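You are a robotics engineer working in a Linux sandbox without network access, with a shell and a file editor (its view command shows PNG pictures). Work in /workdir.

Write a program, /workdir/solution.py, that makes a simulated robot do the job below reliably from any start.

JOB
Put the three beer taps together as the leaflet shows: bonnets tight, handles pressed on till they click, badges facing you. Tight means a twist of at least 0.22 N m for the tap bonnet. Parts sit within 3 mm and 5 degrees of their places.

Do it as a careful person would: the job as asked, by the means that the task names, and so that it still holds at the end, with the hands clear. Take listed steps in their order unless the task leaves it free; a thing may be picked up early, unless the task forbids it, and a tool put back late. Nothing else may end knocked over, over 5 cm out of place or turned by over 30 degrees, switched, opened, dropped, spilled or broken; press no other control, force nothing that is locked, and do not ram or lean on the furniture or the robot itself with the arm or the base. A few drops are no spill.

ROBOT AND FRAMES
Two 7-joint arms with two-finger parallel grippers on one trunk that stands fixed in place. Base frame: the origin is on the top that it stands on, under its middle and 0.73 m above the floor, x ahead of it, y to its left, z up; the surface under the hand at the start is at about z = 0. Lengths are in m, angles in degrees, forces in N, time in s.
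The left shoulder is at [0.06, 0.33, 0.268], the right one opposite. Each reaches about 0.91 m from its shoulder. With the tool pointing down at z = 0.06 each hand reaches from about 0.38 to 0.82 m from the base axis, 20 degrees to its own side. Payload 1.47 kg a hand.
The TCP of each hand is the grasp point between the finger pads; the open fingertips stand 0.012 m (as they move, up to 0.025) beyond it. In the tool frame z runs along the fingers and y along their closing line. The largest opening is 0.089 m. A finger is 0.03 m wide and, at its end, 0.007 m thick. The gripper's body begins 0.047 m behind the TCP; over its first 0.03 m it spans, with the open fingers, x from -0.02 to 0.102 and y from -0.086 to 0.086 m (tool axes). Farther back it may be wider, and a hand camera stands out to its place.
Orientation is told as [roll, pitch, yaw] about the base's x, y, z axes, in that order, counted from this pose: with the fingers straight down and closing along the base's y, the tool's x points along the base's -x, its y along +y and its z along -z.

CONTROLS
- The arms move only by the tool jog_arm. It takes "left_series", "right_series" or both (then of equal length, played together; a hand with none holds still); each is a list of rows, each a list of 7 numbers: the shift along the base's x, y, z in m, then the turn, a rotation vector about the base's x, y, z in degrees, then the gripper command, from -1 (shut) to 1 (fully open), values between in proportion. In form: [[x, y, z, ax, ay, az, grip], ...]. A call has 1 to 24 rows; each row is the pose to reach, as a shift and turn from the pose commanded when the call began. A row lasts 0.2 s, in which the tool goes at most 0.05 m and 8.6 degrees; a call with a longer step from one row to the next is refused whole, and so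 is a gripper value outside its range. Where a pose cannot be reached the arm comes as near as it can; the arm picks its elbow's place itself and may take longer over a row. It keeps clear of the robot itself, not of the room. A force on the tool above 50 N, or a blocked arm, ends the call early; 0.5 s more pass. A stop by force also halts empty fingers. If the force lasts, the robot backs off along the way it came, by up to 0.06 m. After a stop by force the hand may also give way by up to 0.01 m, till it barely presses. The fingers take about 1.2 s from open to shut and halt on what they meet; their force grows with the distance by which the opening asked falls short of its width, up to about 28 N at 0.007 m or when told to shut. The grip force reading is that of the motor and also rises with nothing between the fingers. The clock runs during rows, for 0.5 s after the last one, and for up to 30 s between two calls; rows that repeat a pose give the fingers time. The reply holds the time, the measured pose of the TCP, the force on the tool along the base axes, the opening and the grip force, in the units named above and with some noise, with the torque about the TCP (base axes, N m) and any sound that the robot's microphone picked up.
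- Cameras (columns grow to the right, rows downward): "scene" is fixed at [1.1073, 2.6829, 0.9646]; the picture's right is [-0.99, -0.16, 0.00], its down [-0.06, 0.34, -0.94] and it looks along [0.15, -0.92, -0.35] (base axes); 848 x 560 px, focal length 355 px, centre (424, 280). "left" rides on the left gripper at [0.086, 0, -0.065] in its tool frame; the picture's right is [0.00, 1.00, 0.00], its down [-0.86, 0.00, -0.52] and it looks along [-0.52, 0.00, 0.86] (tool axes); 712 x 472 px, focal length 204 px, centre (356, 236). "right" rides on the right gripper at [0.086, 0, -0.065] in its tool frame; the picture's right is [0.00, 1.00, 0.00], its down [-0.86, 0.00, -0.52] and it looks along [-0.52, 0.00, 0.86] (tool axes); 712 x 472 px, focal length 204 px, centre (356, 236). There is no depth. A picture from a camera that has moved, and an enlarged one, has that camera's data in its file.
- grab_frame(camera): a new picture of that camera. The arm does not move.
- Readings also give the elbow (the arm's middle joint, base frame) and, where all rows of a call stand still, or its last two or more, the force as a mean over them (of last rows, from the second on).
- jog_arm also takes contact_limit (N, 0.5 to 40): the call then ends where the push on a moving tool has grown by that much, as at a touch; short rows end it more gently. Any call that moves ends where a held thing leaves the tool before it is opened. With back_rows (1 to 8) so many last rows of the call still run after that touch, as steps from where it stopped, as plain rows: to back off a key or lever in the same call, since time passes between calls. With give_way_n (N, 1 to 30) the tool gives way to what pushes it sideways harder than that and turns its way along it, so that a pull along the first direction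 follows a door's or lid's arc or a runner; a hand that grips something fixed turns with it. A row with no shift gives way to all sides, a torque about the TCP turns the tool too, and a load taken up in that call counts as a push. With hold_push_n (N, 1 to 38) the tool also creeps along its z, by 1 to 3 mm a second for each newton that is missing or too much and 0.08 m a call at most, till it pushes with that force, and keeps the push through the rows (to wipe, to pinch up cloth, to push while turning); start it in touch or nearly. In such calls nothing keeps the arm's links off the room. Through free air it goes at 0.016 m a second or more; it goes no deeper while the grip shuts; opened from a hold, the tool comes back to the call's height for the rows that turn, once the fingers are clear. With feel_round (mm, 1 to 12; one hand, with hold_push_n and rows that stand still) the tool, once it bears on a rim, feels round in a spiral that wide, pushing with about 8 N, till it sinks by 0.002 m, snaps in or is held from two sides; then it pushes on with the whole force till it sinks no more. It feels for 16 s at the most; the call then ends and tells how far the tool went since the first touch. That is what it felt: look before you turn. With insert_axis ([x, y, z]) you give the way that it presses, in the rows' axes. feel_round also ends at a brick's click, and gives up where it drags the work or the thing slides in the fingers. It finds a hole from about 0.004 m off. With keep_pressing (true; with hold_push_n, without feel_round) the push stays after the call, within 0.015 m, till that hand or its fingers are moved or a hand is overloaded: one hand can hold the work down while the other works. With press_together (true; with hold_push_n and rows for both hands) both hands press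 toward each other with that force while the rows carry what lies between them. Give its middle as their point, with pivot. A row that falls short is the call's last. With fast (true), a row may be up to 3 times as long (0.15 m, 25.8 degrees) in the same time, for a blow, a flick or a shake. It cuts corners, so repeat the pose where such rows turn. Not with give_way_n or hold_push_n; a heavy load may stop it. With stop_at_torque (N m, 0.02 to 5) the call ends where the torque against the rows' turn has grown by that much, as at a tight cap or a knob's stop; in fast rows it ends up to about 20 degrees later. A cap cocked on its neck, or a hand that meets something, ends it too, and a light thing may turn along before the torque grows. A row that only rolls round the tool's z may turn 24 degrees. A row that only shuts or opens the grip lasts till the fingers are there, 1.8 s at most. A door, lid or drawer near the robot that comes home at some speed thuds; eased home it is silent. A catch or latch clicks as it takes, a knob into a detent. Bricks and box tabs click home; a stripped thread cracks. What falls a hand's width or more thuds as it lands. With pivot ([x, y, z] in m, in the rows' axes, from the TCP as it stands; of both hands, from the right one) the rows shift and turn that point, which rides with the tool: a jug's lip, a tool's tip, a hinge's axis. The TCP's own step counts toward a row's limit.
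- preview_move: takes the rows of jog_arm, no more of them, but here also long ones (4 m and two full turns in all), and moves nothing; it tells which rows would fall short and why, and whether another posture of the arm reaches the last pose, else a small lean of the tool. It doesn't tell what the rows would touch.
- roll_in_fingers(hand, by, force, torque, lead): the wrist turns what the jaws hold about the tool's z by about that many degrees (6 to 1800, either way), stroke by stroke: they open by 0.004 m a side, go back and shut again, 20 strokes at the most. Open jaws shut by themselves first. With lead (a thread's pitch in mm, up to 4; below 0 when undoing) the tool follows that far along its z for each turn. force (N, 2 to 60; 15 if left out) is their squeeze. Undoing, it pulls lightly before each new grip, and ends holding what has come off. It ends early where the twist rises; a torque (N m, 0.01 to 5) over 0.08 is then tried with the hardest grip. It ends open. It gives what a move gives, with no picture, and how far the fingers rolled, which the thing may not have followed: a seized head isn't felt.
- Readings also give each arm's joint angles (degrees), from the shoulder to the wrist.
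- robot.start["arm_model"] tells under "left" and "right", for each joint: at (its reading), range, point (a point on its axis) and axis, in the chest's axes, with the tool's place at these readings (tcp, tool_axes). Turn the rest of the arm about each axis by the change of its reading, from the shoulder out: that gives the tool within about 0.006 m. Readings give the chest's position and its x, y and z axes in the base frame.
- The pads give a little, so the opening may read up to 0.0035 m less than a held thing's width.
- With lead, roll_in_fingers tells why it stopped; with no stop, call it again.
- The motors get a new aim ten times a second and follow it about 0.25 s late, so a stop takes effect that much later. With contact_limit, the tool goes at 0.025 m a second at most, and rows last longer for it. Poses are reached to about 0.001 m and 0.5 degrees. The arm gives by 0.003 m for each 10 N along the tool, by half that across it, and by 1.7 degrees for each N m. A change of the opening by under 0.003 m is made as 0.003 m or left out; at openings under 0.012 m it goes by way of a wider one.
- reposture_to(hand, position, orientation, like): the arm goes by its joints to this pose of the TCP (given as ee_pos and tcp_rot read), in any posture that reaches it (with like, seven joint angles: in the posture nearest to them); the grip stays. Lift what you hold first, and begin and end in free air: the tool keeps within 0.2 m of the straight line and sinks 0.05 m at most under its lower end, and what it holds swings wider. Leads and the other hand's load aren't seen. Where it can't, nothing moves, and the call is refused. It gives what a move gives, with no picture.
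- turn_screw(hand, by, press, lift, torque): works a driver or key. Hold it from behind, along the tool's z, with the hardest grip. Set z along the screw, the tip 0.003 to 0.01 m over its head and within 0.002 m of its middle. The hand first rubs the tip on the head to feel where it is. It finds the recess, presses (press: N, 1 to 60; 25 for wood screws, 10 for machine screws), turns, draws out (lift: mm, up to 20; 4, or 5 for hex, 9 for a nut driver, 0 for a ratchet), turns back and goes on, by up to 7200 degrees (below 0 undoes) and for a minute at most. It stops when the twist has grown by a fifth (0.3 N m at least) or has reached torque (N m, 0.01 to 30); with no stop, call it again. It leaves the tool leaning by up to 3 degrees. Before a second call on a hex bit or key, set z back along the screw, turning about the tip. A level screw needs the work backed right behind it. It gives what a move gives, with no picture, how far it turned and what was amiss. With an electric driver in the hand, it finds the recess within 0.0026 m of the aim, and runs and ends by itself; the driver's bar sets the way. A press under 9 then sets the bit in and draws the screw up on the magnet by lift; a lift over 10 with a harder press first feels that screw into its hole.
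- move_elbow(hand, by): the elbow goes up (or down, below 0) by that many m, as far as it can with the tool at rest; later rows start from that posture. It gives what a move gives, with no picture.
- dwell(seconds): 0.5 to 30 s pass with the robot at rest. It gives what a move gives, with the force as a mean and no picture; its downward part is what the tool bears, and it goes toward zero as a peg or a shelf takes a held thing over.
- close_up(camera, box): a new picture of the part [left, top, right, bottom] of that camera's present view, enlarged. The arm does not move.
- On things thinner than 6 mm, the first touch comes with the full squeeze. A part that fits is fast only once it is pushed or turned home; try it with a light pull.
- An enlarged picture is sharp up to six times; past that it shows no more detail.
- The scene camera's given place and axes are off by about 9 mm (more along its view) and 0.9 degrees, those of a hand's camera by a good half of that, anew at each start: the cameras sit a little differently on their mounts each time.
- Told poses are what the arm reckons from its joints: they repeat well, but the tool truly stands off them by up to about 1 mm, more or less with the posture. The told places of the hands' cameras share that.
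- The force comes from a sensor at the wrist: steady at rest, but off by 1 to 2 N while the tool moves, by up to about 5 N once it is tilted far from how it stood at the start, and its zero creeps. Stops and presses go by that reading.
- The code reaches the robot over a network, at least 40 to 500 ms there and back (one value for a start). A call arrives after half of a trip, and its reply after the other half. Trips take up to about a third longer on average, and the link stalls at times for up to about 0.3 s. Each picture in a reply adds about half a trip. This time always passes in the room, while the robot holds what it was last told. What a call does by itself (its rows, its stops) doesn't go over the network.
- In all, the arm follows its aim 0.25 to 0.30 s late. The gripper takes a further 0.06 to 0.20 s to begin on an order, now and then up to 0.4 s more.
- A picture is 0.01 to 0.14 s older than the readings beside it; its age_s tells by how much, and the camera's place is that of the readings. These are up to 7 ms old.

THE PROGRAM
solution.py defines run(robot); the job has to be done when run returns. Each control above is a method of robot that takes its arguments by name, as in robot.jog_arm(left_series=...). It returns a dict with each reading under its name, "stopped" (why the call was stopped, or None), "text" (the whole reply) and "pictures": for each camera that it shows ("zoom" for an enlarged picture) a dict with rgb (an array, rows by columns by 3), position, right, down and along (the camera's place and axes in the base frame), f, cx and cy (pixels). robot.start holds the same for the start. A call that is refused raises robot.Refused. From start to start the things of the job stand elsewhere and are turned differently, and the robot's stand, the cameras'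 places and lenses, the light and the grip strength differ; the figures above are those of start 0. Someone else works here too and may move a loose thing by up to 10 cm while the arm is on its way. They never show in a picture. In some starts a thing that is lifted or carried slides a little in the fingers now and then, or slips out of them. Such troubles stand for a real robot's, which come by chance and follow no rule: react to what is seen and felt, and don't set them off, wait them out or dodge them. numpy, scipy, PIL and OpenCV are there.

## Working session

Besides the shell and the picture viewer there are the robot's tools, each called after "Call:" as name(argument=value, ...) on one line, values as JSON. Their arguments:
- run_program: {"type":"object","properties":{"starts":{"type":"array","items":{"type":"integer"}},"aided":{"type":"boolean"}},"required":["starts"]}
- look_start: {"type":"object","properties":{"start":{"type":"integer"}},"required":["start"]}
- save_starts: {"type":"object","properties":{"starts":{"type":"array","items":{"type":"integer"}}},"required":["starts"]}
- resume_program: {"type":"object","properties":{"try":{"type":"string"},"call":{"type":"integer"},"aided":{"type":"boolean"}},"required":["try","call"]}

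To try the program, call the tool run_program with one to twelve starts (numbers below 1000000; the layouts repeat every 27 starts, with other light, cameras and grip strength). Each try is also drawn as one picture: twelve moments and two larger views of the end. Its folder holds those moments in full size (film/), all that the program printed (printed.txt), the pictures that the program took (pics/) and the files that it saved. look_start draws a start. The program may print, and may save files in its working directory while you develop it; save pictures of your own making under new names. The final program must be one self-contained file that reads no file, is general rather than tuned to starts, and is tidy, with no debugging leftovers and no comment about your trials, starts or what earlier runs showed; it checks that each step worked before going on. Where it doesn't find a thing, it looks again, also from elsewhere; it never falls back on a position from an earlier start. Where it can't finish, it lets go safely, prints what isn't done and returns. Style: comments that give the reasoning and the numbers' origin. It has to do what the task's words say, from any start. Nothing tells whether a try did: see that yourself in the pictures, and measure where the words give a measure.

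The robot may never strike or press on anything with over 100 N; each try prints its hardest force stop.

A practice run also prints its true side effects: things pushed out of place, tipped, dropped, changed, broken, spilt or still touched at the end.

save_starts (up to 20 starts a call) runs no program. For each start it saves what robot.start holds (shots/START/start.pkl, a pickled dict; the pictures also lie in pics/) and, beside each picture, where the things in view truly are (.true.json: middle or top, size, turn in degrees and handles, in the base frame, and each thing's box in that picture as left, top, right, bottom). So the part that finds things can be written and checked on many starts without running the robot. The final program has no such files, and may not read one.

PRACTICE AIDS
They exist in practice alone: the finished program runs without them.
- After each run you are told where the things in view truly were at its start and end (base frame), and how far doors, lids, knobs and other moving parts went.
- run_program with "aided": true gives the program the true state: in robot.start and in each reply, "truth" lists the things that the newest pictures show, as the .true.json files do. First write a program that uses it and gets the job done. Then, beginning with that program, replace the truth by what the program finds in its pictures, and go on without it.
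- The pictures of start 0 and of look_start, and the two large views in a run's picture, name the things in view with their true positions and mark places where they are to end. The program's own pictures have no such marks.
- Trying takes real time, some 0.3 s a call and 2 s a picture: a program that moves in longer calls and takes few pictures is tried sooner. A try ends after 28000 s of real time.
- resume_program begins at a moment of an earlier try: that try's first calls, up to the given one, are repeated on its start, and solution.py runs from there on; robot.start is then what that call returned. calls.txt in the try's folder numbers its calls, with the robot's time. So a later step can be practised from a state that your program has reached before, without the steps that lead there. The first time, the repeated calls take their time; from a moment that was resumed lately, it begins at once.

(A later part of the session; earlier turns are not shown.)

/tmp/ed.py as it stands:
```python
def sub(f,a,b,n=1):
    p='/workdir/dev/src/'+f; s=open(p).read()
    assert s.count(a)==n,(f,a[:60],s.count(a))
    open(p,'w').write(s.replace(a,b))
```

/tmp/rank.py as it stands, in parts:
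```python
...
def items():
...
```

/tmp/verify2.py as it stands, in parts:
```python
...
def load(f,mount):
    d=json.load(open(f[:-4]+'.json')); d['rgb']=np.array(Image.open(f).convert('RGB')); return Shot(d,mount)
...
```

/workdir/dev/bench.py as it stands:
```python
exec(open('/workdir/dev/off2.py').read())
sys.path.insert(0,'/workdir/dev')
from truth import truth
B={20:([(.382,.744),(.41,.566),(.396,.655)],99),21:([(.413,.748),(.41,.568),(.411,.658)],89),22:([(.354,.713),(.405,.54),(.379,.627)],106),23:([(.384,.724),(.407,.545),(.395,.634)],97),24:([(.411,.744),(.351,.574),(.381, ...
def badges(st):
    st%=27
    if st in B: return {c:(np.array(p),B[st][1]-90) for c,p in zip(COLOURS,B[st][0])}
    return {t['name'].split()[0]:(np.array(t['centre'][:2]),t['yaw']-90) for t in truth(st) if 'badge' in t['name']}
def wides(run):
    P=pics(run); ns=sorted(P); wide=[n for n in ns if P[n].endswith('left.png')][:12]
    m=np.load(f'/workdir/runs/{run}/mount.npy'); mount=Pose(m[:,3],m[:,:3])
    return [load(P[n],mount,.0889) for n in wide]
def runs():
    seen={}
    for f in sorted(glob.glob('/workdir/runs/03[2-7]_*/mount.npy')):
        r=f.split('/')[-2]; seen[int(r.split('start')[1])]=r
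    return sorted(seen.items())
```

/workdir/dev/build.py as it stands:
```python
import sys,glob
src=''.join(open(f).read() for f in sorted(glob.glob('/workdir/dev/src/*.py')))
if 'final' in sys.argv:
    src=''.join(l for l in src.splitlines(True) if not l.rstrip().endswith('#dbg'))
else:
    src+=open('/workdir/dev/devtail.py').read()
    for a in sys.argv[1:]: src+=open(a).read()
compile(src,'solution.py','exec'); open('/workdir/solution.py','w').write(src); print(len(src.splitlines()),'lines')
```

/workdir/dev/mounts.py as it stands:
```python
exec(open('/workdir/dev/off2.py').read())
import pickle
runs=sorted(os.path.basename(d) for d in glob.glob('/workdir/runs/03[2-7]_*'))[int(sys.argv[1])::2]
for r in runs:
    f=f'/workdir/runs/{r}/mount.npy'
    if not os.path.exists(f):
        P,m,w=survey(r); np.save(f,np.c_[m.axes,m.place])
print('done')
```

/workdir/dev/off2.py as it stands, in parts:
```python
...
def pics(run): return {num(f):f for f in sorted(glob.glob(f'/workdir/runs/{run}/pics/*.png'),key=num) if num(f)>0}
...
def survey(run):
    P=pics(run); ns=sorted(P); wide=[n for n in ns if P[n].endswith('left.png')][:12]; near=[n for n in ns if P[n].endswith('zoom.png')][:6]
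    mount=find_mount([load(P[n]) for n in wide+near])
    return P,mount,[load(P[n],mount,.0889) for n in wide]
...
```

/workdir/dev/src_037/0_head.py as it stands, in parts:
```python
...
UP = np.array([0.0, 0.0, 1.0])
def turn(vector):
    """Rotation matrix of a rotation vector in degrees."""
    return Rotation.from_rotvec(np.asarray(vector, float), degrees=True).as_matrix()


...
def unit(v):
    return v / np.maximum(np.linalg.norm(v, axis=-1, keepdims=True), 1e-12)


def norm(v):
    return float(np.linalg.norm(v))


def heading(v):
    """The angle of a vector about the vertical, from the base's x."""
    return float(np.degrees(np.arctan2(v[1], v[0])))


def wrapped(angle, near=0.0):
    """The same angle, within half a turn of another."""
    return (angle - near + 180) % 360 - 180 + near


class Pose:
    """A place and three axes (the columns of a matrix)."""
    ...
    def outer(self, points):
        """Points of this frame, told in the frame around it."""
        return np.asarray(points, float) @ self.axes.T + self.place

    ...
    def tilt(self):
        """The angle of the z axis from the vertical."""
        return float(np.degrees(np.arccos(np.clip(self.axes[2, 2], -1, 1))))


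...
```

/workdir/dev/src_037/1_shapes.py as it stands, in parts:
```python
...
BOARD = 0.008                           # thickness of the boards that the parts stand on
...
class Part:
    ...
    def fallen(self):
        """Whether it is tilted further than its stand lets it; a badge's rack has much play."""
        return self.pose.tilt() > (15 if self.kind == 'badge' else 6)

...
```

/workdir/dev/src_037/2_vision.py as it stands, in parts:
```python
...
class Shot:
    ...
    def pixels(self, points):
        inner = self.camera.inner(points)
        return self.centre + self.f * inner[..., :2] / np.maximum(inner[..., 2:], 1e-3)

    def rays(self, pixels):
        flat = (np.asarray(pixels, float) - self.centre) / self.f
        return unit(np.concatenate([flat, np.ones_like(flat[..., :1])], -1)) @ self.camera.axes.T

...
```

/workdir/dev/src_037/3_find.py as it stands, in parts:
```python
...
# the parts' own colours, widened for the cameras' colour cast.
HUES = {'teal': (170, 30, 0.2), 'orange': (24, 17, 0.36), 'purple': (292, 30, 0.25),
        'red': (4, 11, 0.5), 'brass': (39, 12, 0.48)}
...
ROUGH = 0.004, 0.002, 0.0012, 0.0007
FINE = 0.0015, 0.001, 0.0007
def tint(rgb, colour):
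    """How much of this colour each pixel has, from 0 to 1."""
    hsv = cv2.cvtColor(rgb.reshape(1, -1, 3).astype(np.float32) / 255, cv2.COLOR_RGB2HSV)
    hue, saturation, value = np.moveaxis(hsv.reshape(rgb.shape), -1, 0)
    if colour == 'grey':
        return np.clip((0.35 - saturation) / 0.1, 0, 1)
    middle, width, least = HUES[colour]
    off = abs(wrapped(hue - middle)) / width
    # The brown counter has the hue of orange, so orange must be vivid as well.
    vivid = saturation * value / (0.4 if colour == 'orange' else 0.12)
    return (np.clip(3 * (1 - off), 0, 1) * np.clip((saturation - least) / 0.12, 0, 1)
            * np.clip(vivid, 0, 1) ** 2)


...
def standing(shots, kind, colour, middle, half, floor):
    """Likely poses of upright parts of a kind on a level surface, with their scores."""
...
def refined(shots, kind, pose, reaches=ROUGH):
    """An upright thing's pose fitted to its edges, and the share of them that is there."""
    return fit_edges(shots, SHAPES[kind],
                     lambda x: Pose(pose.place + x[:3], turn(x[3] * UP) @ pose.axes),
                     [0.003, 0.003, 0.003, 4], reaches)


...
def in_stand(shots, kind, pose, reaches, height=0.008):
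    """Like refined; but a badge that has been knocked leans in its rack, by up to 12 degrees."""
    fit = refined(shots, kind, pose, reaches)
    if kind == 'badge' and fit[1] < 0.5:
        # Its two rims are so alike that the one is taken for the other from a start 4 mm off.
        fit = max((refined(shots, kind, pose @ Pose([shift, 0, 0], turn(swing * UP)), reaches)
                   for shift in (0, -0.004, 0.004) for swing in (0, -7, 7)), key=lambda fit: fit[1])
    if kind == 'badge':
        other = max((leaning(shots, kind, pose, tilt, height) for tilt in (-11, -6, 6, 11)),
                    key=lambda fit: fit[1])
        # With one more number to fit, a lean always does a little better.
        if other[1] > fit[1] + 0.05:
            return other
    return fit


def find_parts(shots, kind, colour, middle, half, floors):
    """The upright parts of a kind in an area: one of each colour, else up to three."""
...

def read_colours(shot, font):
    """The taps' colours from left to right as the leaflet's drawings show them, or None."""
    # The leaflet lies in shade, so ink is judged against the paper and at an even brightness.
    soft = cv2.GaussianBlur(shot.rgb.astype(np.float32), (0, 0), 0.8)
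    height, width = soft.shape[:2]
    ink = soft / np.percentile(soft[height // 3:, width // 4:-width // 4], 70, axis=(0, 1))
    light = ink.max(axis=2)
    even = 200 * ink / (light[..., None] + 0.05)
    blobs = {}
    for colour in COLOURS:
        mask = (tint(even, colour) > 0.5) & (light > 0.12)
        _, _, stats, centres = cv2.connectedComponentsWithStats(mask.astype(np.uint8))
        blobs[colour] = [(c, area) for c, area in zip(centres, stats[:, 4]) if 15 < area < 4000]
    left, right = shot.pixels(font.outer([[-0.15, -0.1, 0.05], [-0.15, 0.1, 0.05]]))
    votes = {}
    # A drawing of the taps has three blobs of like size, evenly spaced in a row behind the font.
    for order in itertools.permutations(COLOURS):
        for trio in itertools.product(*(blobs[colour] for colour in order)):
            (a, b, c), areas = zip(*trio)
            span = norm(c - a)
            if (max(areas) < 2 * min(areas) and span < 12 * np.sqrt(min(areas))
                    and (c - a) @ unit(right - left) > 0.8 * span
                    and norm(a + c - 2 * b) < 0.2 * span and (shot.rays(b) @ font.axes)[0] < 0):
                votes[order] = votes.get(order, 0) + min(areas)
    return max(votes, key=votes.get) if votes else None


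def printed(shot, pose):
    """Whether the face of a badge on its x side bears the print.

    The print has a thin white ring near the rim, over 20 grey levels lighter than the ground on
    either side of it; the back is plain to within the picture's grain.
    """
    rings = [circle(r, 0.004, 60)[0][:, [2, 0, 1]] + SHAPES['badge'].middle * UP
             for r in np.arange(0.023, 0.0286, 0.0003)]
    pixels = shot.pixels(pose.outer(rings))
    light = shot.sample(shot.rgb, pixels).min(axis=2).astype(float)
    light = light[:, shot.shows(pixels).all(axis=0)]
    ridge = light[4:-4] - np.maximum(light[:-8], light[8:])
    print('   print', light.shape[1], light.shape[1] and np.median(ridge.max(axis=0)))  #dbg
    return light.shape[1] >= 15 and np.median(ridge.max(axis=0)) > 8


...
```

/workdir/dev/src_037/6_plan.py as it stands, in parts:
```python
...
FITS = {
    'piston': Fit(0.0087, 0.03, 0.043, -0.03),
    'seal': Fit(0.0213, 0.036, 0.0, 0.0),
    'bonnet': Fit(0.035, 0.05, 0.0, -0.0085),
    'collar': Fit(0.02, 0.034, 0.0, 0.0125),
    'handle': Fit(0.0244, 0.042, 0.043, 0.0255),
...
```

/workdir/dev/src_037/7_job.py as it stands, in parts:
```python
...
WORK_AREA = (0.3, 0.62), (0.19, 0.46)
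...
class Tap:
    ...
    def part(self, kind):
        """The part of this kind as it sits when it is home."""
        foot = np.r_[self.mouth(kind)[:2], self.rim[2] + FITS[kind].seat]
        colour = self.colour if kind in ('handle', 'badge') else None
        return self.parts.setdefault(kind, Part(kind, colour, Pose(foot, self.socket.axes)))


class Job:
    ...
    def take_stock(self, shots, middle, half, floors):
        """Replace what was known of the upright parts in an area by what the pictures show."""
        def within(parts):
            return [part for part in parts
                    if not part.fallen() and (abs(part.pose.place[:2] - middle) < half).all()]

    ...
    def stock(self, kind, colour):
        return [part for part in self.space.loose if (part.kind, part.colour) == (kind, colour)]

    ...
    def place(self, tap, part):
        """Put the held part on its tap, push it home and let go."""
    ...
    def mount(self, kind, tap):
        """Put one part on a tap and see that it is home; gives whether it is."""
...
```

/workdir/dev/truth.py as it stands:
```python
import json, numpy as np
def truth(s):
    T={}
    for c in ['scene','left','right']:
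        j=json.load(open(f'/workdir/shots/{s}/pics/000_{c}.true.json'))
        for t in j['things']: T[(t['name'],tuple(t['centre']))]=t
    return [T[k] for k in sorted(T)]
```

View /tmp/hue.png

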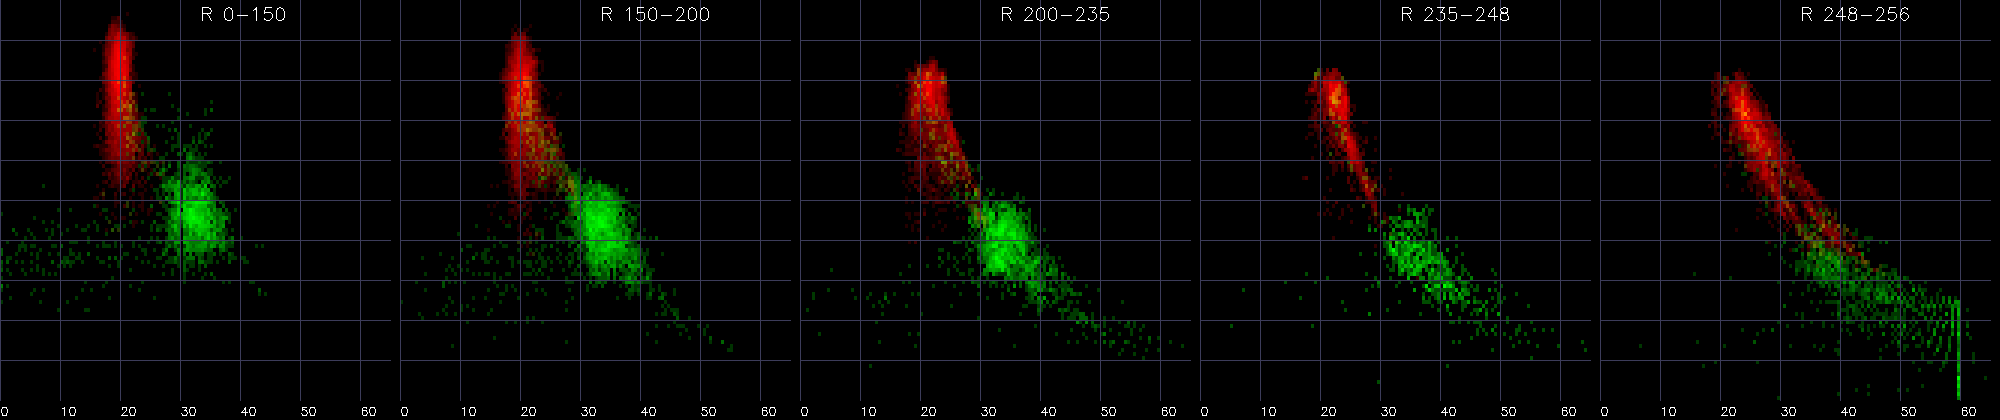

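```bash
cd /workdir; cat /tmp/ed.py; grep -n "tint(" dev/src/*.py; cat > /tmp/e38.py <<'E'
exec(open('/tmp/ed.py').read())
sub('3_find.py',"'orange': (24, 17, 0.36)","'orange': (19, 12, 0.36)")
sub('3_find.py',"""    middle, width, least = HUES[colour]
    off =""","""    middle, width, least = HUES[colour]
    if colour == 'orange':
        # The boards' wood begins at a hue of 30. Orange gets that yellow, and up to 45, only in
        # glare that cuts off its red.
        glare = 7 * np.clip((value - 0.93) / 0.05, 0, 1)
        middle, width = middle + glare, width + glare
    off =""")
E
python3 /tmp/e38.py; diff -r dev/src dev/src_037
cat > /tmp/b1.py <<'E'
exec(open('/workdir/dev/bench.py').read())
new_tint=tint
ns=dict(globals()); exec(open('/workdir/dev/src_037/3_find.py').read(),ns); old_tint=ns['tint']
for st,r in runs()[int(sys.argv[1])::2]:
    W=wides(r); p,h=badges(st)['orange']; out=f'{st:7d}'
    for tint in (old_tint,new_tint):
        c=standing(W,'badge','orange',*WORK_AREA,BOARD)
        near=[(q,s) for q,s in c if norm(q.place[:2]-p)<.04]; far=[s for q,s in c if norm(q.place[:2]-p)>=.04]
        if near:
            q,s=near[0]; f,sup=in_stand(W,'badge',q,ROUGH,.049)
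            out+=' | %4.1f mm %3.0f deg sc %.2f (other %.2f) -> %4.1f mm sup %.2f'%(norm(q.place[:2]-p)*1000,abs(wrapped(2*(heading(q.axes[:,0])-h))/2),s,max(far,default=0),norm(f.outer(.049*UP)[:2]-p)*1000,sup)
        else: out+=' | none'
        hs=standing(W,'handle','orange',*WORK_AREA,BOARD); out+=' H %.2f/%.2f %s'%(hs[0][1],hs[1][1],(hs[0][0].place[:2]*1000).round().astype(int))
    print(out,flush=True)
E
(python3 /tmp/b1.py 0 > /tmp/b1_0.txt 2>&1 &  python3 /tmp/b1.py 1 > /tmp/b1_1.txt 2>&1; wait); sort -n /tmp/b1_0.txt /tmp/b1_1.txt
```

```text
def sub(f,a,b,n=1):
    p='/workdir/dev/src/'+f; s=open(p).read()
    assert s.count(a)==n,(f,a[:60],s.count(a))
    open(p,'w').write(s.replace(a,b))
dev/src/3_find.py:29:def tint(rgb, colour):
dev/src/3_find.py:49:        total = total + shown * np.log(0.1 + 0.9 * tint(shot.sample(shot.rgb, pixels), colour))
dev/src/3_find.py:178:        mask = (tint(even, colour) > 0.5) & (light > 0.12)
dev/src/3_find.py:259:            cuts.append(np.ma.array(tint(shot.sample(shot.rgb, at), colour), mask=~shot.shows(at)))
diff -r dev/src/3_find.py dev/src_037/3_find.py
9c9
< HUES = {'teal': (170, 30, 0.2), 'orange': (19, 12, 0.36), 'purple': (292, 30, 0.25),
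---
> HUES = {'teal': (170, 30, 0.2), 'orange': (24, 17, 0.36), 'purple': (292, 30, 0.25),
36,40d35
<     if colour == 'orange':
<         # The boards' wood begins at a hue of 30. Orange gets that yellow, and up to 45, only in
<         # glare that cuts off its red.
<         glare = 7 * np.clip((value - 0.93) / 0.05, 0, 1)
<         middle, width = middle + glare, width + glare
      0 |  3.0 mm   0 deg sc 0.50 (other 0.48) ->  0.9 mm sup 0.74 H 0.57/0.44 [238 928] |  3.0 mm   4 deg sc 0.50 (other 0.45) ->  0.9 mm sup 0.74 H 0.57/0.43 [238 926]
      7 |  2.2 mm   4 deg sc 0.46 (other 0.53) ->  1.1 mm sup 0.72 H 0.70/0.43 [338 978] |  1.0 mm   0 deg sc 0.61 (other 0.54) ->  1.1 mm sup 0.73 H 0.73/0.47 [338 978]
     11 |  1.4 mm   3 deg sc 0.51 (other 0.52) ->  0.4 mm sup 0.75 H 0.63/0.54 [260 936] |  3.2 mm   3 deg sc 0.45 (other 0.51) ->  0.4 mm sup 0.75 H 0.61/0.52 [260 934]
     15 |  1.4 mm   2 deg sc 0.57 (other 0.49) ->  0.6 mm sup 0.73 H 0.57/0.47 [192 958] |  1.4 mm   2 deg sc 0.68 (other 0.50) ->  0.6 mm sup 0.72 H 0.57/0.54 [192 958]
     19 |  2.2 mm   1 deg sc 0.54 (other 0.49) ->  1.2 mm sup 0.68 H 0.65/0.47 [272 944] |  2.2 mm   1 deg sc 0.63 (other 0.50) ->  1.2 mm sup 0.68 H 0.66/0.53 [272 944]
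     20 |  2.0 mm   1 deg sc 0.61 (other 0.50) ->  0.7 mm sup 0.77 H 0.59/0.47 [246 958] |  2.0 mm   1 deg sc 0.68 (other 0.51) ->  0.7 mm sup 0.77 H 0.60/0.49 [246 958]
     21 |  2.8 mm   3 deg sc 0.67 (other 0.59) ->  0.6 mm sup 0.73 H 0.71/0.57 [266 978] |  2.8 mm   3 deg sc 0.71 (other 0.61) ->  0.6 mm sup 0.73 H 0.71/0.59 [266 978]
     22 |  2.2 mm   2 deg sc 0.56 (other 0.50) ->  0.2 mm sup 0.65 H 0.65/0.46 [288 940] |  1.0 mm   2 deg sc 0.66 (other 0.51) ->  0.2 mm sup 0.64 H 0.66/0.50 [288 940]
     23 |  1.4 mm   1 deg sc 0.67 (other 0.57) ->  0.8 mm sup 0.61 H 0.72/0.55 [254 970] |  1.4 mm   1 deg sc 0.68 (other 0.56) ->  0.8 mm sup 0.61 H 0.72/0.57 [254 970]
     24 |  1.0 mm   1 deg sc 0.66 (other 0.57) ->  0.6 mm sup 0.80 H 0.69/0.53 [268 964] |  1.0 mm   1 deg sc 0.71 (other 0.57) ->  0.6 mm sup 0.80 H 0.69/0.55 [268 964]
     25 |  5.1 mm   2 deg sc 0.59 (other 0.51) ->  0.7 mm sup 0.70 H 0.68/0.52 [320 970] |  3.2 mm   2 deg sc 0.67 (other 0.55) ->  0.7 mm sup 0.70 H 0.71/0.58 [322 968]
     26 |  2.8 mm   0 deg sc 0.64 (other 0.49) ->  1.0 mm sup 0.69 H 0.70/0.54 [350 938] |  2.8 mm   4 deg sc 0.71 (other 0.50) ->  0.9 mm sup 0.68 H 0.71/0.58 [350 938]
     28 |  1.4 mm   2 deg sc 0.58 (other 0.49) ->  0.4 mm sup 0.69 H 0.62/0.48 [220 946] |  1.4 mm   2 deg sc 0.63 (other 0.50) ->  0.4 mm sup 0.69 H 0.62/0.51 [220 946]
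     29 |  2.0 mm   0 deg sc 0.59 (other 0.52) ->  1.2 mm sup 0.68 H 0.64/0.51 [254 958] |  0.0 mm   0 deg sc 0.63 (other 0.53) ->  1.2 mm sup 0.68 H 0.64/0.50 [254 958]
     31 |  3.6 mm   2 deg sc 0.63 (other 0.51) ->  1.1 mm sup 0.70 H 0.62/0.53 [320 954] |  3.6 mm   2 deg sc 0.69 (other 0.51) ->  1.1 mm sup 0.70 H 0.63/0.57 [320 954]
     33 |  2.0 mm   1 deg sc 0.65 (other 0.53) ->  0.1 mm sup 0.77 H 0.71/0.51 [322 950] |  2.0 mm   1 deg sc 0.74 (other 0.54) ->  0.1 mm sup 0.77 H 0.73/0.53 [322 950]
     35 |  2.2 mm   4 deg sc 0.73 (other 0.57) ->  0.2 mm sup 0.72 H 0.72/0.54 [306 964] |  2.2 mm   4 deg sc 0.77 (other 0.58) ->  0.2 mm sup 0.72 H 0.72/0.57 [306 964]
     39 |  4.1 mm   1 deg sc 0.58 (other 0.54) ->  1.4 mm sup 0.55 H 0.67/0.41 [292 938] |  4.1 mm   3 deg sc 0.62 (other 0.54) ->  1.4 mm sup 0.55 H 0.67/0.43 [292 938]
     41 |  6.4 mm   7 deg sc 0.40 (other 0.55) ->  0.5 mm sup 0.67 H 0.69/0.42 [222 976] |  5.4 mm   7 deg sc 0.46 (other 0.55) ->  0.5 mm sup 0.66 H 0.70/0.47 [222 978]
     43 |  1.0 mm   0 deg sc 0.55 (other 0.45) ->  0.6 mm sup 0.76 H 0.52/0.51 [244 936] |  1.0 mm   0 deg sc 0.58 (other 0.44) ->  0.6 mm sup 0.76 H 0.53/0.52 [400 560]
     55 |  3.2 mm   2 deg sc 0.69 (other 0.53) ->  1.5 mm sup 0.66 H 0.62/0.53 [222 942] |  3.2 mm   2 deg sc 0.79 (other 0.54) ->  1.5 mm sup 0.66 H 0.63/0.56 [222 942]
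     66 |  1.0 mm   1 deg sc 0.66 (other 0.52) ->  1.2 mm sup 0.69 H 0.70/0.51 [292 940] |  2.2 mm   1 deg sc 0.75 (other 0.54) ->  1.2 mm sup 0.69 H 0.72/0.55 [292 940]
     71 |  2.0 mm   0 deg sc 0.63 (other 0.43) ->  0.7 mm sup 0.72 H 0.54/0.53 [428 582] |  2.0 mm   0 deg sc 0.70 (other 0.44) ->  0.7 mm sup 0.72 H 0.58/0.53 [428 582]
     81 |  2.2 mm   0 deg sc 0.61 (other 0.48) ->  1.2 mm sup 0.74 H 0.60/0.52 [232 934] |  2.2 mm   0 deg sc 0.70 (other 0.49) ->  1.2 mm sup 0.74 H 0.61/0.55 [232 934]
     83 |  2.0 mm   0 deg sc 0.66 (other 0.52) ->  0.5 mm sup 0.69 H 0.63/0.55 [252 958] |  2.0 mm   0 deg sc 0.71 (other 0.53) ->  0.5 mm sup 0.69 H 0.63/0.57 [252 958]
     86 |  1.4 mm   2 deg sc 0.76 (other 0.49) ->  1.0 mm sup 0.78 H 0.65/0.52 [272 970] |  1.4 mm   2 deg sc 0.78 (other 0.49) ->  1.0 mm sup 0.78 H 0.65/0.52 [272 970]
     90 |  1.4 mm   2 deg sc 0.61 (other 0.43) ->  0.8 mm sup 0.72 H 0.51/0.50 [398 572] |  1.4 mm   2 deg sc 0.67 (other 0.43) ->  0.8 mm sup 0.72 H 0.55/0.51 [400 572]
     91 |  2.0 mm   2 deg sc 0.71 (other 0.56) ->  0.8 mm sup 0.58 H 0.64/0.53 [230 978] |  2.0 mm   2 deg sc 0.75 (other 0.55) ->  0.7 mm sup 0.58 H 0.64/0.55 [230 978]
     92 |  1.4 mm   3 deg sc 0.65 (other 0.53) ->  1.5 mm sup 0.70 H 0.65/0.51 [260 940] |  1.4 mm   3 deg sc 0.69 (other 0.55) ->  1.5 mm sup 0.70 H 0.66/0.54 [260 940]
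     94 |  3.2 mm   5 deg sc 0.51 (other 0.45) ->  0.7 mm sup 0.72 H 0.49/0.45 [260 938] |  1.4 mm   3 deg sc 0.61 (other 0.45) ->  0.7 mm sup 0.72 H 0.53/0.51 [338 508]
     96 |  3.2 mm   2 deg sc 0.58 (other 0.50) ->  0.2 mm sup 0.73 H 0.58/0.49 [192 958] |  1.4 mm   2 deg sc 0.68 (other 0.51) ->  0.2 mm sup 0.74 H 0.59/0.55 [194 956]
     99 |  3.2 mm   3 deg sc 0.53 (other 0.48) ->  0.7 mm sup 0.68 H 0.62/0.49 [296 934] |  1.4 mm   3 deg sc 0.67 (other 0.51) ->  0.7 mm sup 0.68 H 0.64/0.54 [296 934]
    100 |  2.2 mm   1 deg sc 0.54 (other 0.48) ->  1.3 mm sup 0.77 H 0.65/0.46 [272 944] |  2.2 mm   1 deg sc 0.63 (other 0.50) ->  1.3 mm sup 0.77 H 0.66/0.52 [272 944]
    109 |  1.4 mm   2 deg sc 0.73 (other 0.51) ->  0.7 mm sup 0.59 H 0.62/0.55 [220 944] |  1.4 mm   2 deg sc 0.78 (other 0.51) ->  0.8 mm sup 0.59 H 0.62/0.55 [220 944]
    112 |  2.2 mm   2 deg sc 0.57 (other 0.48) ->  1.5 mm sup 0.70 H 0.59/0.49 [318 956] |  1.0 mm   2 deg sc 0.71 (other 0.49) ->  1.5 mm sup 0.70 H 0.62/0.55 [318 956]
    115 |  2.2 mm   4 deg sc 0.60 (other 0.54) ->  1.2 mm sup 0.71 H 0.71/0.50 [338 976] |  2.2 mm   0 deg sc 0.70 (other 0.54) ->  1.2 mm sup 0.71 H 0.71/0.53 [338 976]
    120 |  2.2 mm   1 deg sc 0.61 (other 0.49) ->  0.2 mm sup 0.74 H 0.66/0.48 [290 940] |  2.2 mm   1 deg sc 0.71 (other 0.51) ->  0.2 mm sup 0.74 H 0.67/0.51 [290 940]
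    125 |  2.8 mm   0 deg sc 0.66 (other 0.41) ->  0.9 mm sup 0.62 H 0.53/0.50 [426 604] |  2.8 mm   0 deg sc 0.69 (other 0.41) ->  0.9 mm sup 0.62 H 0.53/0.50 [426 604]
    128 |  2.8 mm   1 deg sc 0.72 (other 0.57) ->  0.8 mm sup 0.76 H 0.68/0.54 [248 956] |  2.0 mm   1 deg sc 0.74 (other 0.57) ->  0.8 mm sup 0.76 H 0.68/0.55 [248 956]
    131 | 19.0 mm  15 deg sc 0.38 (other 0.49) -> 19.0 mm sup 0.31 H 0.67/0.40 [252 974] |  1.4 mm   3 deg sc 0.40 (other 0.52) ->  0.8 mm sup 0.63 H 0.68/0.46 [252 974]
    133 |  1.4 mm   2 deg sc 0.59 (other 0.56) ->  0.5 mm sup 0.74 H 0.72/0.50 [320 970] |  1.4 mm   2 deg sc 0.65 (other 0.57) ->  0.5 mm sup 0.74 H 0.73/0.52 [320 970]
    134 |  2.8 mm   4 deg sc 0.63 (other 0.54) ->  0.5 mm sup 0.64 H 0.75/0.58 [350 940] |  2.8 mm   4 deg sc 0.69 (other 0.55) ->  0.5 mm sup 0.64 H 0.76/0.61 [350 940]
    138 |  1.4 mm   0 deg sc 0.65 (other 0.50) ->  0.4 mm sup 0.62 H 0.60/0.54 [234 968] |  1.4 mm   0 deg sc 0.61 (other 0.50) ->  0.3 mm sup 0.62 H 0.60/0.50 [234 968]
    141 |  0.0 mm   1 deg sc 0.55 (other 0.51) ->  1.1 mm sup 0.74 H 0.67/0.47 [324 952] |  0.0 mm   1 deg sc 0.61 (other 0.51) ->  1.1 mm sup 0.74 H 0.68/0.50 [324 950]
    143 |  4.1 mm   4 deg sc 0.63 (other 0.52) ->  0.4 mm sup 0.76 H 0.67/0.54 [304 966] |  2.2 mm   4 deg sc 0.72 (other 0.54) ->  0.4 mm sup 0.75 H 0.69/0.58 [304 966]
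    149 |  3.0 mm   1 deg sc 0.64 (other 0.59) ->  1.2 mm sup 0.75 H 0.72/0.49 [220 980] |  3.0 mm   1 deg sc 0.70 (other 0.59) ->  1.2 mm sup 0.75 H 0.72/0.53 [220 980]
    151 |  3.0 mm   0 deg sc 0.63 (other 0.48) ->  0.4 mm sup 0.63 H 0.58/0.52 [244 934] |  1.0 mm   0 deg sc 0.68 (other 0.48) ->  0.4 mm sup 0.63 H 0.59/0.56 [244 934]
   4711 |  1.4 mm   3 deg sc 0.64 (other 0.46) ->  0.4 mm sup 0.78 H 0.56/0.54 [260 938] |  1.4 mm   3 deg sc 0.72 (other 0.47) ->  0.4 mm sup 0.78 H 0.58/0.57 [338 508]
 700001 |  0.0 mm   0 deg sc 0.65 (other 0.52) ->  0.7 mm sup 0.75 H 0.70/0.54 [350 940] |  0.0 mm   0 deg sc 0.72 (other 0.53) ->  0.7 mm sup 0.75 H 0.71/0.58 [350 940]
 999983 |  3.2 mm   3 deg sc 0.59 (other 0.49) ->  0.4 mm sup 0.73 H 0.62/0.55 [258 938] |  1.4 mm   3 deg sc 0.68 (other 0.52) ->  0.4 mm sup 0.72 H 0.64/0.59 [260 936]
```

```bash
cd /workdir; cat > /tmp/b2.py <<'E'
exec(open('/workdir/dev/bench.py').read())
new_tint=tint
ns=dict(globals()); exec(open('/workdir/dev/src_037/3_find.py').read(),ns); old_tint=ns['tint']
import inspect
src=open('/workdir/dev/src/3_find.py').read(); a=src.index('def read_colours'); b=src.index('def printed')
exec(src[a:b].replace('return max(votes, key=votes.get) if votes else None','return votes'))
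font=Pose([.26,.64,0])
for st,r in runs():
    P=pics(r); zs=[n for n in sorted(P) if P[n].endswith('zoom.png')]
    m=np.load(f'/workdir/runs/{r}/mount.npy'); mount=Pose(m[:,3],m[:,:3])
    aim=font.outer([-.17,.08,.07]); out=f'{st:7d}'
    for n in zs[6:30]:
        s=load(P[n],mount,.0889)
        if norm(s.pixels(aim)-s.size/2)<30: break
    else: print(st,'no picture'); continue
    for tint in (old_tint,new_tint):
        v=read_colours(s,font); out+=' | '+' '.join(''.join(c[0] for c in k)+':%d'%x for k,x in sorted(v.items(),key=lambda kv:-kv[1]))
    print(out,flush=True)
E
python3 /tmp/b2.py | paste - - | column -t -s $'\t'; cat > /tmp/scans.py <<'E'
exec(open('/workdir/dev/bench.py').read())
for d in sorted(glob.glob('/workdir/runs/03[3-7]_*')):
    P=pics(os.path.basename(d)); out=[n for n in sorted(P) if P[n].endswith('zoom.png') and json.load(open(P[n][:-4]+'.json'))['f']<480]
    out=[n for n in out if n>44]
    if out: print(os.path.basename(d),out)
E
python3 /tmp/scans.py
```

```text
033_start28 [45]
033_start7 [785, 787, 789, 1220, 1222, 1224, 1228, 1230, 1232, 1234, 1237, 1239, 1243, 1246, 1248, 1253, 1255, 1257, 1260, 1262, 1265]
034_start19 [685, 687, 689]
034_start28 [45]
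035_start100 [333, 335, 338]
035_start92 [47, 49]
036_start125 [431, 434, 437]
036_start23 [45]
036_start24 [46, 48]
037_start131 [46, 48, 52, 56, 58, 61, 64, 67, 70, 74, 76, 78, 83, 85, 88, 862, 864, 866, 1043, 1045, 1047]
037_start138 [928, 930, 932, 935, 938, 940, 942, 945, 947, 950, 952, 954, 958, 961, 963, 965, 968, 970]
037_start143 [535, 537, 540]bash: column: command not found
```

```bash
cd /workdir; python3 /tmp/b2.py | paste - - 
```

```text
      0 | top:2081 pot:193 otp:68 | top:2081 pot:193 otp:68	      7 | top:1249 pot:159 | top:1249 pot:159
     11 | top:1661 otp:803 pot:150 | top:1661 pot:150	     15 | top:2296 pot:151 otp:58 | top:1886 pot:151 otp:58
     19 | top:1677 pot:47 | top:1677 pot:48	     20 | top:2412 pot:177 | top:2412 pot:177
     21 | top:1911 pot:43 | top:1911 pot:43	     22 | top:2070 pot:34 | top:2070 pot:34
     23 | top:2588 pot:67 | top:2588 pot:67	     24 | top:782 pot:159 | top:782 pot:159
     25 | top:1548 pot:122 | top:1548 pot:122	     26 | top:2546 pot:32 | top:2546 pot:32
     28 | top:3250 pot:72 | top:3250 pot:72	     29 | top:3529 pot:160 | top:2034 pot:162
     31 | top:1647 | top:1647	     33 | top:954 pot:53 | top:954 pot:53
     35 | top:3349 pot:149 | top:2876 pot:149	     39 | top:2962 pot:77 | top:2962 pot:77
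     41 | top:2351 pot:42 | top:2351 pot:42	     43 | top:3056 pot:157 | top:3056 pot:157
     55 | top:4159 pot:133 | top:4159 pot:133	     66 | top:3195 pot:127 | top:3195 pot:127
     71 | top:3068 pot:145 | top:3068 pot:145	     81 | top:3309 pot:152 | top:3309 pot:152
     83 | top:2795 pot:74 | top:2795 pot:74	     86 | top:2394 pot:53 | top:2394 pot:53
     90 | top:3644 pot:155 | top:3644 pot:155	     91 | top:2354 | top:2354
     92 | top:2554 pot:129 | top:2554 pot:129	     94 | top:2732 pot:51 | top:2732 pot:51
     96 | top:3121 pot:112 | top:3121 pot:112	     99 | top:3838 pot:161 | top:3838 pot:161
    100 | top:1724 pot:56 | top:1724 pot:56	    109 | top:3086 pot:67 | top:3086 pot:67
    112 | top:333 | top:333	    115 | top:3611 pot:145 | top:3611 pot:145
    120 | top:3472 pot:187 | top:3472 pot:187	    125 | top:2560 pot:85 | top:2560 pot:85
    128 | top:3212 pot:155 | top:3212 pot:155	    131 | top:3017 pot:73 | top:3017 pot:73
    133 | top:2226 pot:166 | top:2226 pot:166	    134 | top:2580 pot:41 | top:2580 pot:44
    138 | top:3366 pot:144 | top:3366 pot:144	    141 | top:2485 pot:42 | top:2485 pot:42
    143 | top:4076 pot:176 | top:4076 pot:176	    149 | top:2310 pot:38 | top:2310 pot:38
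    151 | top:2350 pot:64 | top:2350 pot:64	   4711 | top:2652 pot:46 | top:2652 pot:46
 700001 | top:1186 pot:49 | top:1186 pot:49	 999983 | top:2502 pot:115 | top:2502 pot:115
```

```bash
cd /workdir; cat > /tmp/b3.py <<'E'
exec(open('/workdir/dev/bench.py').read())
S={'037_start131':[(46,48,52),(56,58,61),(64,67,70),(74,76,78),(83,85,88)],'037_start143':[(535,537,540)],'036_start125':[(431,434,437)],'035_start100':[(333,335,338)],'034_start19':[(685,687,689)],'033_start7':[(785,787,789)],
   '037_start138':[(928,930,932),(935,938,940),(942,945,947),(950,952,954),(958,961,963),(965,968,970)]}
def aim(shots):
    A=np.zeros((3,3));b=np.zeros(3)
    for s in shots:
        d=unit(s.rays(s.size/2)); M=np.eye(3)-np.outer(d,d); A+=M; b+=M@s.camera.place
    return np.linalg.solve(A,b)
for r,trios in list(S.items())[int(sys.argv[1])::2]:
    P=pics(r); m=np.load(f'/workdir/runs/{r}/mount.npy'); mount=Pose(m[:,3],m[:,:3]); T=badges(int(r.split('start')[1]))
    for ns in trios:
        sh=[load(P[n],mount,.0889) for n in ns]; mid=aim(sh)[:2]
        print(r,ns,mid*1000)
        for c,(p,h) in T.items():
            inside=(abs(p-mid)<.13).all()
            f=[q for q in find_parts(sh,'badge',c,mid,(.13,.13),(0,BOARD)) if (abs(q.pose.place[:2]-mid)<.13).all()]
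            if inside or f:
                true=Pose([*p,.009],turn(h*UP))
                print('   ',c,'inside' if inside else 'outside','true sup %.2f'%refined(sh,'badge',true,FINE)[1],[('%s'%((q.pose.outer(.049*UP)-true.outer(.049*UP))*1000),'tilt %.0f sup %.2f'%(q.pose.tilt(),refined(sh,'badge',q.pose,FINE)[1])) for q in f],flush=True)
E
(python3 /tmp/b3.py 0 > /tmp/b3_0.txt 2>&1 &  python3 /tmp/b3.py 1 > /tmp/b3_1.txt 2>&1; wait); cat /tmp/b3_0.txt /tmp/b3_1.txt
```

```text
037_start131 (46, 48, 52) [400.1 599. ]
    teal inside true sup 0.72 [('[-0.6 -2.7 -1.1]', 'tilt 0 sup 0.49')]
    orange inside true sup 0.72 []
    purple inside true sup 0.73 [('[-0.2  0.4  0.3]', 'tilt 0 sup 0.72')]
037_start131 (56, 58, 61) [400.4 869.5]
037_start131 (64, 67, 70) [399.6 329.6]
037_start131 (74, 76, 78) [279.9 599.3]
    teal inside true sup 0.55 []
    orange inside true sup 0.56 []
    purple inside true sup 0.58 [('[-0.3  0.4  0.3]', 'tilt 0 sup 0.58')]
037_start131 (83, 85, 88) [280.7 869.4]
    teal outside true sup 0.60 [('[ -9.8  16.9 -10.9]', 'tilt 0 sup 0.41')]
036_start125 (431, 434, 437) [342.4 406.8]
034_start19 (685, 687, 689) [337.9 298.6]
037_start138 (928, 930, 932) [399.6 600.1]
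    orange inside true sup 0.69 [('[-0.6  0.4  0.4]', 'tilt 1 sup 0.73')]
    purple inside true sup 0.72 [('[-0.7 -0.1 -0.1]', 'tilt 0 sup 0.73')]
    teal inside true sup 0.69 [('[ 0.3  0.9 -0.2]', 'tilt 0 sup 0.70')]
037_start138 (935, 938, 940) [400.3 870.1]
037_start138 (942, 945, 947) [399.6 330.2]
037_start138 (950, 952, 954) [279.7 599.4]
    orange inside true sup 0.54 [('[-0.5  0.1 -0.1]', 'tilt 1 sup 0.64')]
    purple inside true sup 0.61 [('[-0.6  0.1  0.1]', 'tilt 0 sup 0.64')]
037_start138 (958, 961, 963) [279.9 869.9]
037_start138 (965, 968, 970) [279.4 329.9]
037_start143 (535, 537, 540) [293.5 280.6]
035_start100 (333, 335, 338) [344.7 417.4]
    orange inside true sup 0.61 [('[-0.9 -2.  -1.3]', 'tilt 0 sup 0.42')]
033_start7 (785, 787, 789) [399.2 599. ]
    orange inside true sup 0.72 [('[-1.1  0.2 -0.2]', 'tilt 0 sup 0.72')]
    purple inside true sup 0.78 [('[-1.1  0.2 -0.4]', 'tilt 0 sup 0.77')]
    teal inside true sup 0.79 []
```

```bash
cd /workdir; grep -n "def take_stock" -A20 dev/src/7_job.py; cat > /tmp/e39.py <<'E'
exec(open('/tmp/ed.py').read())
sub('3_find.py',"""        # Its two rims are so alike that the one is taken for the other from a start 4 mm off.
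        fit = max((refined(shots, kind, pose @ Pose([shift, 0, 0], turn(swing * UP)), reaches)
                   for shift in (0, -0.004, 0.004) for swing in (0, -7, 7)), key=lambda fit: fit[1])
""","""        # Its two rims are so alike that the one is taken for the other from a start 4 mm off; and
        # views from above leave its place along the rack in doubt by twice as much.
        shifts = [0, 0, 0], [-0.004, 0, 0], [0.004, 0, 0], [0, -0.008, 0], [0, 0.008, 0]
        fit = max((refined(shots, kind, pose @ Pose(shift, turn(swing * UP)), reaches)
                   for shift in shifts for swing in (0, -7, 7)), key=lambda fit: fit[1])
""")
E
python3 /tmp/e39.py; (python3 /tmp/b3.py 0 > /tmp/b3_0.txt 2>&1 &  python3 /tmp/b3.py 1 > /tmp/b3_1.txt 2>&1; wait); cat /tmp/b3_0.txt /tmp/b3_1.txt
```

```text
129:    def take_stock(self, shots, middle, half, floors):
130-        """Replace what was known of the upright parts in an area by what the pictures show."""
131-        def within(parts):
132-            return [part for part in parts
133-                    if not part.fallen() and (abs(part.pose.place[:2] - middle) < half).all()]
134-
135-        for kind in FITS:
136-            for colour in COLOURS if kind in ('handle', 'badge') else [None]:
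137-                old = within(self.stock(kind, colour))
138-                new = within(find_parts(shots, kind, colour, middle, half, floors))
139-                # While one is unaccounted for, those that were not seen again are kept clear of.
140-                stale = [part for part in old if len(new) >= len(old)
141-                         or any(norm(part.middle() - other.middle()) < 0.012 for other in new)]
142-                self.space.loose = [part for part in self.space.loose if part not in stale] + new
143-        print('stock', len(self.space.loose), [(p.kind[:3], *map(int, p.pose.place * 1000), int(p.pose.tilt())) for p in within(self.space.loose)])  #dbg
144-
145-    # ---- finding a part ----
146-
147-    def stock(self, kind, colour):
148-        return [part for part in self.space.loose if (part.kind, part.colour) == (kind, colour)]
149-
037_start131 (46, 48, 52) [400.1 599. ]
    teal inside true sup 0.72 [('[-0.9 -0.3  0.2]', 'tilt 0 sup 0.73')]
    orange inside true sup 0.72 [('[2.6 0.8 1.2]', 'tilt 0 sup 0.38')]
    purple inside true sup 0.73 [('[-0.2  0.4  0.3]', 'tilt 0 sup 0.72')]
037_start131 (56, 58, 61) [400.4 869.5]
037_start131 (64, 67, 70) [399.6 329.6]
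037_start131 (74, 76, 78) [279.9 599.3]
    teal inside true sup 0.55 [('[-1.2 -0.3  0.7]', 'tilt 0 sup 0.67')]
    orange inside true sup 0.56 []
    purple inside true sup 0.58 [('[-0.3  0.4  0.3]', 'tilt 0 sup 0.58')]
037_start131 (83, 85, 88) [280.7 869.4]
    teal outside true sup 0.60 [('[ -9.8  16.9 -10.9]', 'tilt 0 sup 0.41')]
036_start125 (431, 434, 437) [342.4 406.8]
034_start19 (685, 687, 689) [337.9 298.6]
037_start138 (928, 930, 932) [399.6 600.1]
    orange inside true sup 0.69 [('[-0.6  0.4  0.4]', 'tilt 1 sup 0.73')]
    purple inside true sup 0.72 [('[-0.7 -0.1 -0.1]', 'tilt 0 sup 0.73')]
    teal inside true sup 0.69 [('[ 0.3  0.9 -0.2]', 'tilt 0 sup 0.70')]
037_start138 (935, 938, 940) [400.3 870.1]
037_start138 (942, 945, 947) [399.6 330.2]
037_start138 (950, 952, 954) [279.7 599.4]
    orange inside true sup 0.54 [('[-0.5  0.1 -0.1]', 'tilt 1 sup 0.64')]
    purple inside true sup 0.61 [('[-0.6  0.1  0.1]', 'tilt 0 sup 0.64')]
037_start138 (958, 961, 963) [279.9 869.9]
037_start138 (965, 968, 970) [279.4 329.9]
037_start143 (535, 537, 540) [293.5 280.6]
035_start100 (333, 335, 338) [344.7 417.4]
    orange inside true sup 0.61 [('[-1.3  2.2  2. ]', 'tilt 0 sup 0.44')]
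033_start7 (785, 787, 789) [399.2 599. ]
    orange inside true sup 0.72 [('[-1.1  0.2 -0.2]', 'tilt 0 sup 0.72')]
    purple inside true sup 0.78 [('[-1.1  0.2 -0.4]', 'tilt 0 sup 0.77')]
    teal inside true sup 0.79 [('[-0.9  0.1 -0. ]', 'tilt 0 sup 0.78')]
```

```bash
cd /workdir; cat > /tmp/e40.py <<'E'
exec(open('/tmp/ed.py').read())
sub('7_job.py',"""        for kind in FITS:
            for colour in COLOURS if kind in ('handle', 'badge') else [None]:
                old = within(self.stock(kind, colour))
                new = within(find_parts(shots, kind, colour, middle, half, floors))
""","""        def best_sight(part):
            \"\"\"Two parts that overlap are one; of its poses the one that fits best is kept.\"\"\"
            same = [other for other in self.stock(part.kind, part.colour) if not other.fallen()
                    and norm(other.middle() - part.middle()) < part.shape.radius]
            return max([part] + same, key=lambda p: refined(shots, p.kind, p.pose, FINE)[1])

        for kind in FITS:
            for colour in COLOURS if kind in ('handle', 'badge') else [None]:
                old = within(self.stock(kind, colour))
                seen = find_parts(shots, kind, colour, middle, half, floors)
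                new = within(dict.fromkeys(map(best_sight, seen)))
""")
E
python3 /tmp/e40.py; cat > /tmp/b4.py <<'E'
exec(open('/workdir/dev/bench.py').read())
import types
S={'037_start131':[(46,48,52),(56,58,61),(64,67,70),(74,76,78),(83,85,88)],'037_start143':[(535,537,540)],'036_start125':[(431,434,437)],'035_start100':[(333,335,338)],'034_start19':[(685,687,689)]}
def aim(shots):
    A=np.zeros((3,3));b=np.zeros(3)
    for s in shots:
        d=unit(s.rays(s.size/2)); M=np.eye(3)-np.outer(d,d); A+=M; b+=M@s.camera.place
    return np.linalg.solve(A,b)
def show(p): return '%s%s(%d,%d,%d)'%(p.colour[0]+'-' if p.colour else '',p.kind[:3],*(p.pose.place*1000).round())
for r,trios in list(S.items())[int(sys.argv[1])::2]:
    P=pics(r); m=np.load(f'/workdir/runs/{r}/mount.npy'); mount=Pose(m[:,3],m[:,:3])
    job=Job.__new__(Job); job.space=types.SimpleNamespace(loose=[])
    t=time.process_time(); job.take_stock(wides(r),*WORK_AREA,[BOARD]); print(r,len(job.space.loose),'%.0f s'%(time.process_time()-t),flush=True)
    for ns in trios:
        sh=[load(P[n],mount,.0889) for n in ns]; mid=aim(sh)[:2]; before=list(job.space.loose)
        job.take_stock(sh,mid,(.13,.13),(0,BOARD))
        print('  ',ns,len(job.space.loose),'out',[show(p) for p in before if p not in job.space.loose],'in',[show(p) for p in job.space.loose if p not in before],flush=True)
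        for c in COLOURS:
            for floor in (0,BOARD):
                for q,s in standing(sh,'badge',c,mid,(.13,.13),floor):
                    if s>.2 and norm(q.place[:2]-badges(int(r.split('start')[1]))[c][0])>.05: print('        not a badge',c,'%.2f'%in_stand(sh,'badge',q,ROUGH,.049)[1])
E
(python3 /tmp/b4.py 0 > /tmp/b4_0.txt 2>&1 &  python3 /tmp/b4.py 1 > /tmp/b4_1.txt 2>&1; wait); cat /tmp/b4_0.txt /tmp/b4_1.txt
```

```text
037_start131 18 17 s
   (46, 48, 52) 18 out ['t-bad(383,724,10)', 'p-bad(395,635,10)'] in ['t-bad(383,724,9)', 'p-bad(395,634,9)']
   (56, 58, 61) 18 out ['col(271,841,9)'] in ['col(271,841,9)']
        not a badge orange 0.20
        not a badge orange 0.21
   (64, 67, 70) 18 out ['sea(283,271,9)', 'bon(313,347,8)', 'bon(341,294,8)'] in ['sea(283,270,9)', 'bon(313,348,9)', 'bon(340,294,9)']
   (74, 76, 78) 18 out ['t-bad(383,724,9)', 'p-bad(395,634,9)'] in ['t-bad(383,724,10)', 'p-bad(395,634,9)']
   (83, 85, 88) 18 out ['col(293,892,9)', 'col(271,841,9)'] in ['col(293,892,9)', 'col(271,841,9)']
        not a badge teal 0.12
        not a badge teal 0.17
        not a badge orange 0.13
        not a badge orange 0.14
        not a badge purple 0.17
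        not a badge purple 0.19
036_start125 18 17 s
   (431, 434, 437) 19 out ['bon(312,459,8)'] in ['bon(312,459,8)', 'bon(280,403,8)']
034_start19 18 19 s
   (685, 687, 689) 19 out [] in ['bon(306,344,8)']
037_start143 18 17 s
   (535, 537, 540) 19 out [] in ['bon(273,343,10)']
035_start100 18 18 s
   (333, 335, 338) 18 out ['bon(345,417,8)'] in ['bon(316,411,8)']
```

```bash
cd /workdir; python3 dev/build.py final; diff dev/solution_037.py solution.py; awk 'length>100' solution.py | wc -l; python3 -c "import ast;ast.parse(open('solution.py').read())"; python3 /tmp/unused.py; cp solution.py dev/solution_038.py; rm -rf dev/src_038; cp -r dev/src dev/src_038; pgrep -f mounts.py
```

```text
2339 lines
504c504
< HUES = {'teal': (170, 30, 0.2), 'orange': (24, 17, 0.36), 'purple': (292, 30, 0.25),
---
> HUES = {'teal': (170, 30, 0.2), 'orange': (19, 12, 0.36), 'purple': (292, 30, 0.25),
530a531,535
>     if colour == 'orange':
>         # The boards' wood begins at a hue of 30. Orange gets that yellow, and up to 45, only in
>         # glare that cuts off its red.
>         glare = 7 * np.clip((value - 0.93) / 0.05, 0, 1)
>         middle, width = middle + glare, width + glare
618,620c623,627
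<         # Its two rims are so alike that the one is taken for the other from a start 4 mm off.
<         fit = max((refined(shots, kind, pose @ Pose([shift, 0, 0], turn(swing * UP)), reaches)
<                    for shift in (0, -0.004, 0.004) for swing in (0, -7, 7)), key=lambda fit: fit[1])
---
>         # Its two rims are so alike that the one is taken for the other from a start 4 mm off; and
>         # views from above leave its place along the rack in doubt by twice as much.
>         shifts = [0, 0, 0], [-0.004, 0, 0], [0.004, 0, 0], [0, -0.008, 0], [0, 0.008, 0]
>         fit = max((refined(shots, kind, pose @ Pose(shift, turn(swing * UP)), reaches)
>                    for shift in shifts for swing in (0, -7, 7)), key=lambda fit: fit[1])
1733a1741,1746
>         def best_sight(part):
>             """Two parts that overlap are one; of its poses the one that fits best is kept."""
>             same = [other for other in self.stock(part.kind, part.colour) if not other.fallen()
>                     and norm(other.middle() - part.middle()) < part.shape.radius]
>             return max([part] + same, key=lambda p: refined(shots, p.kind, p.pose, FINE)[1])
> 
1737c1750,1751
<                 new = within(find_parts(shots, kind, colour, middle, half, floors))
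---
>                 seen = find_parts(shots, kind, colour, middle, half, floors)
>                 new = within(dict.fromkeys(map(best_sight, seen)))
0
unused def run
attrs never read set()
undefined set()
```

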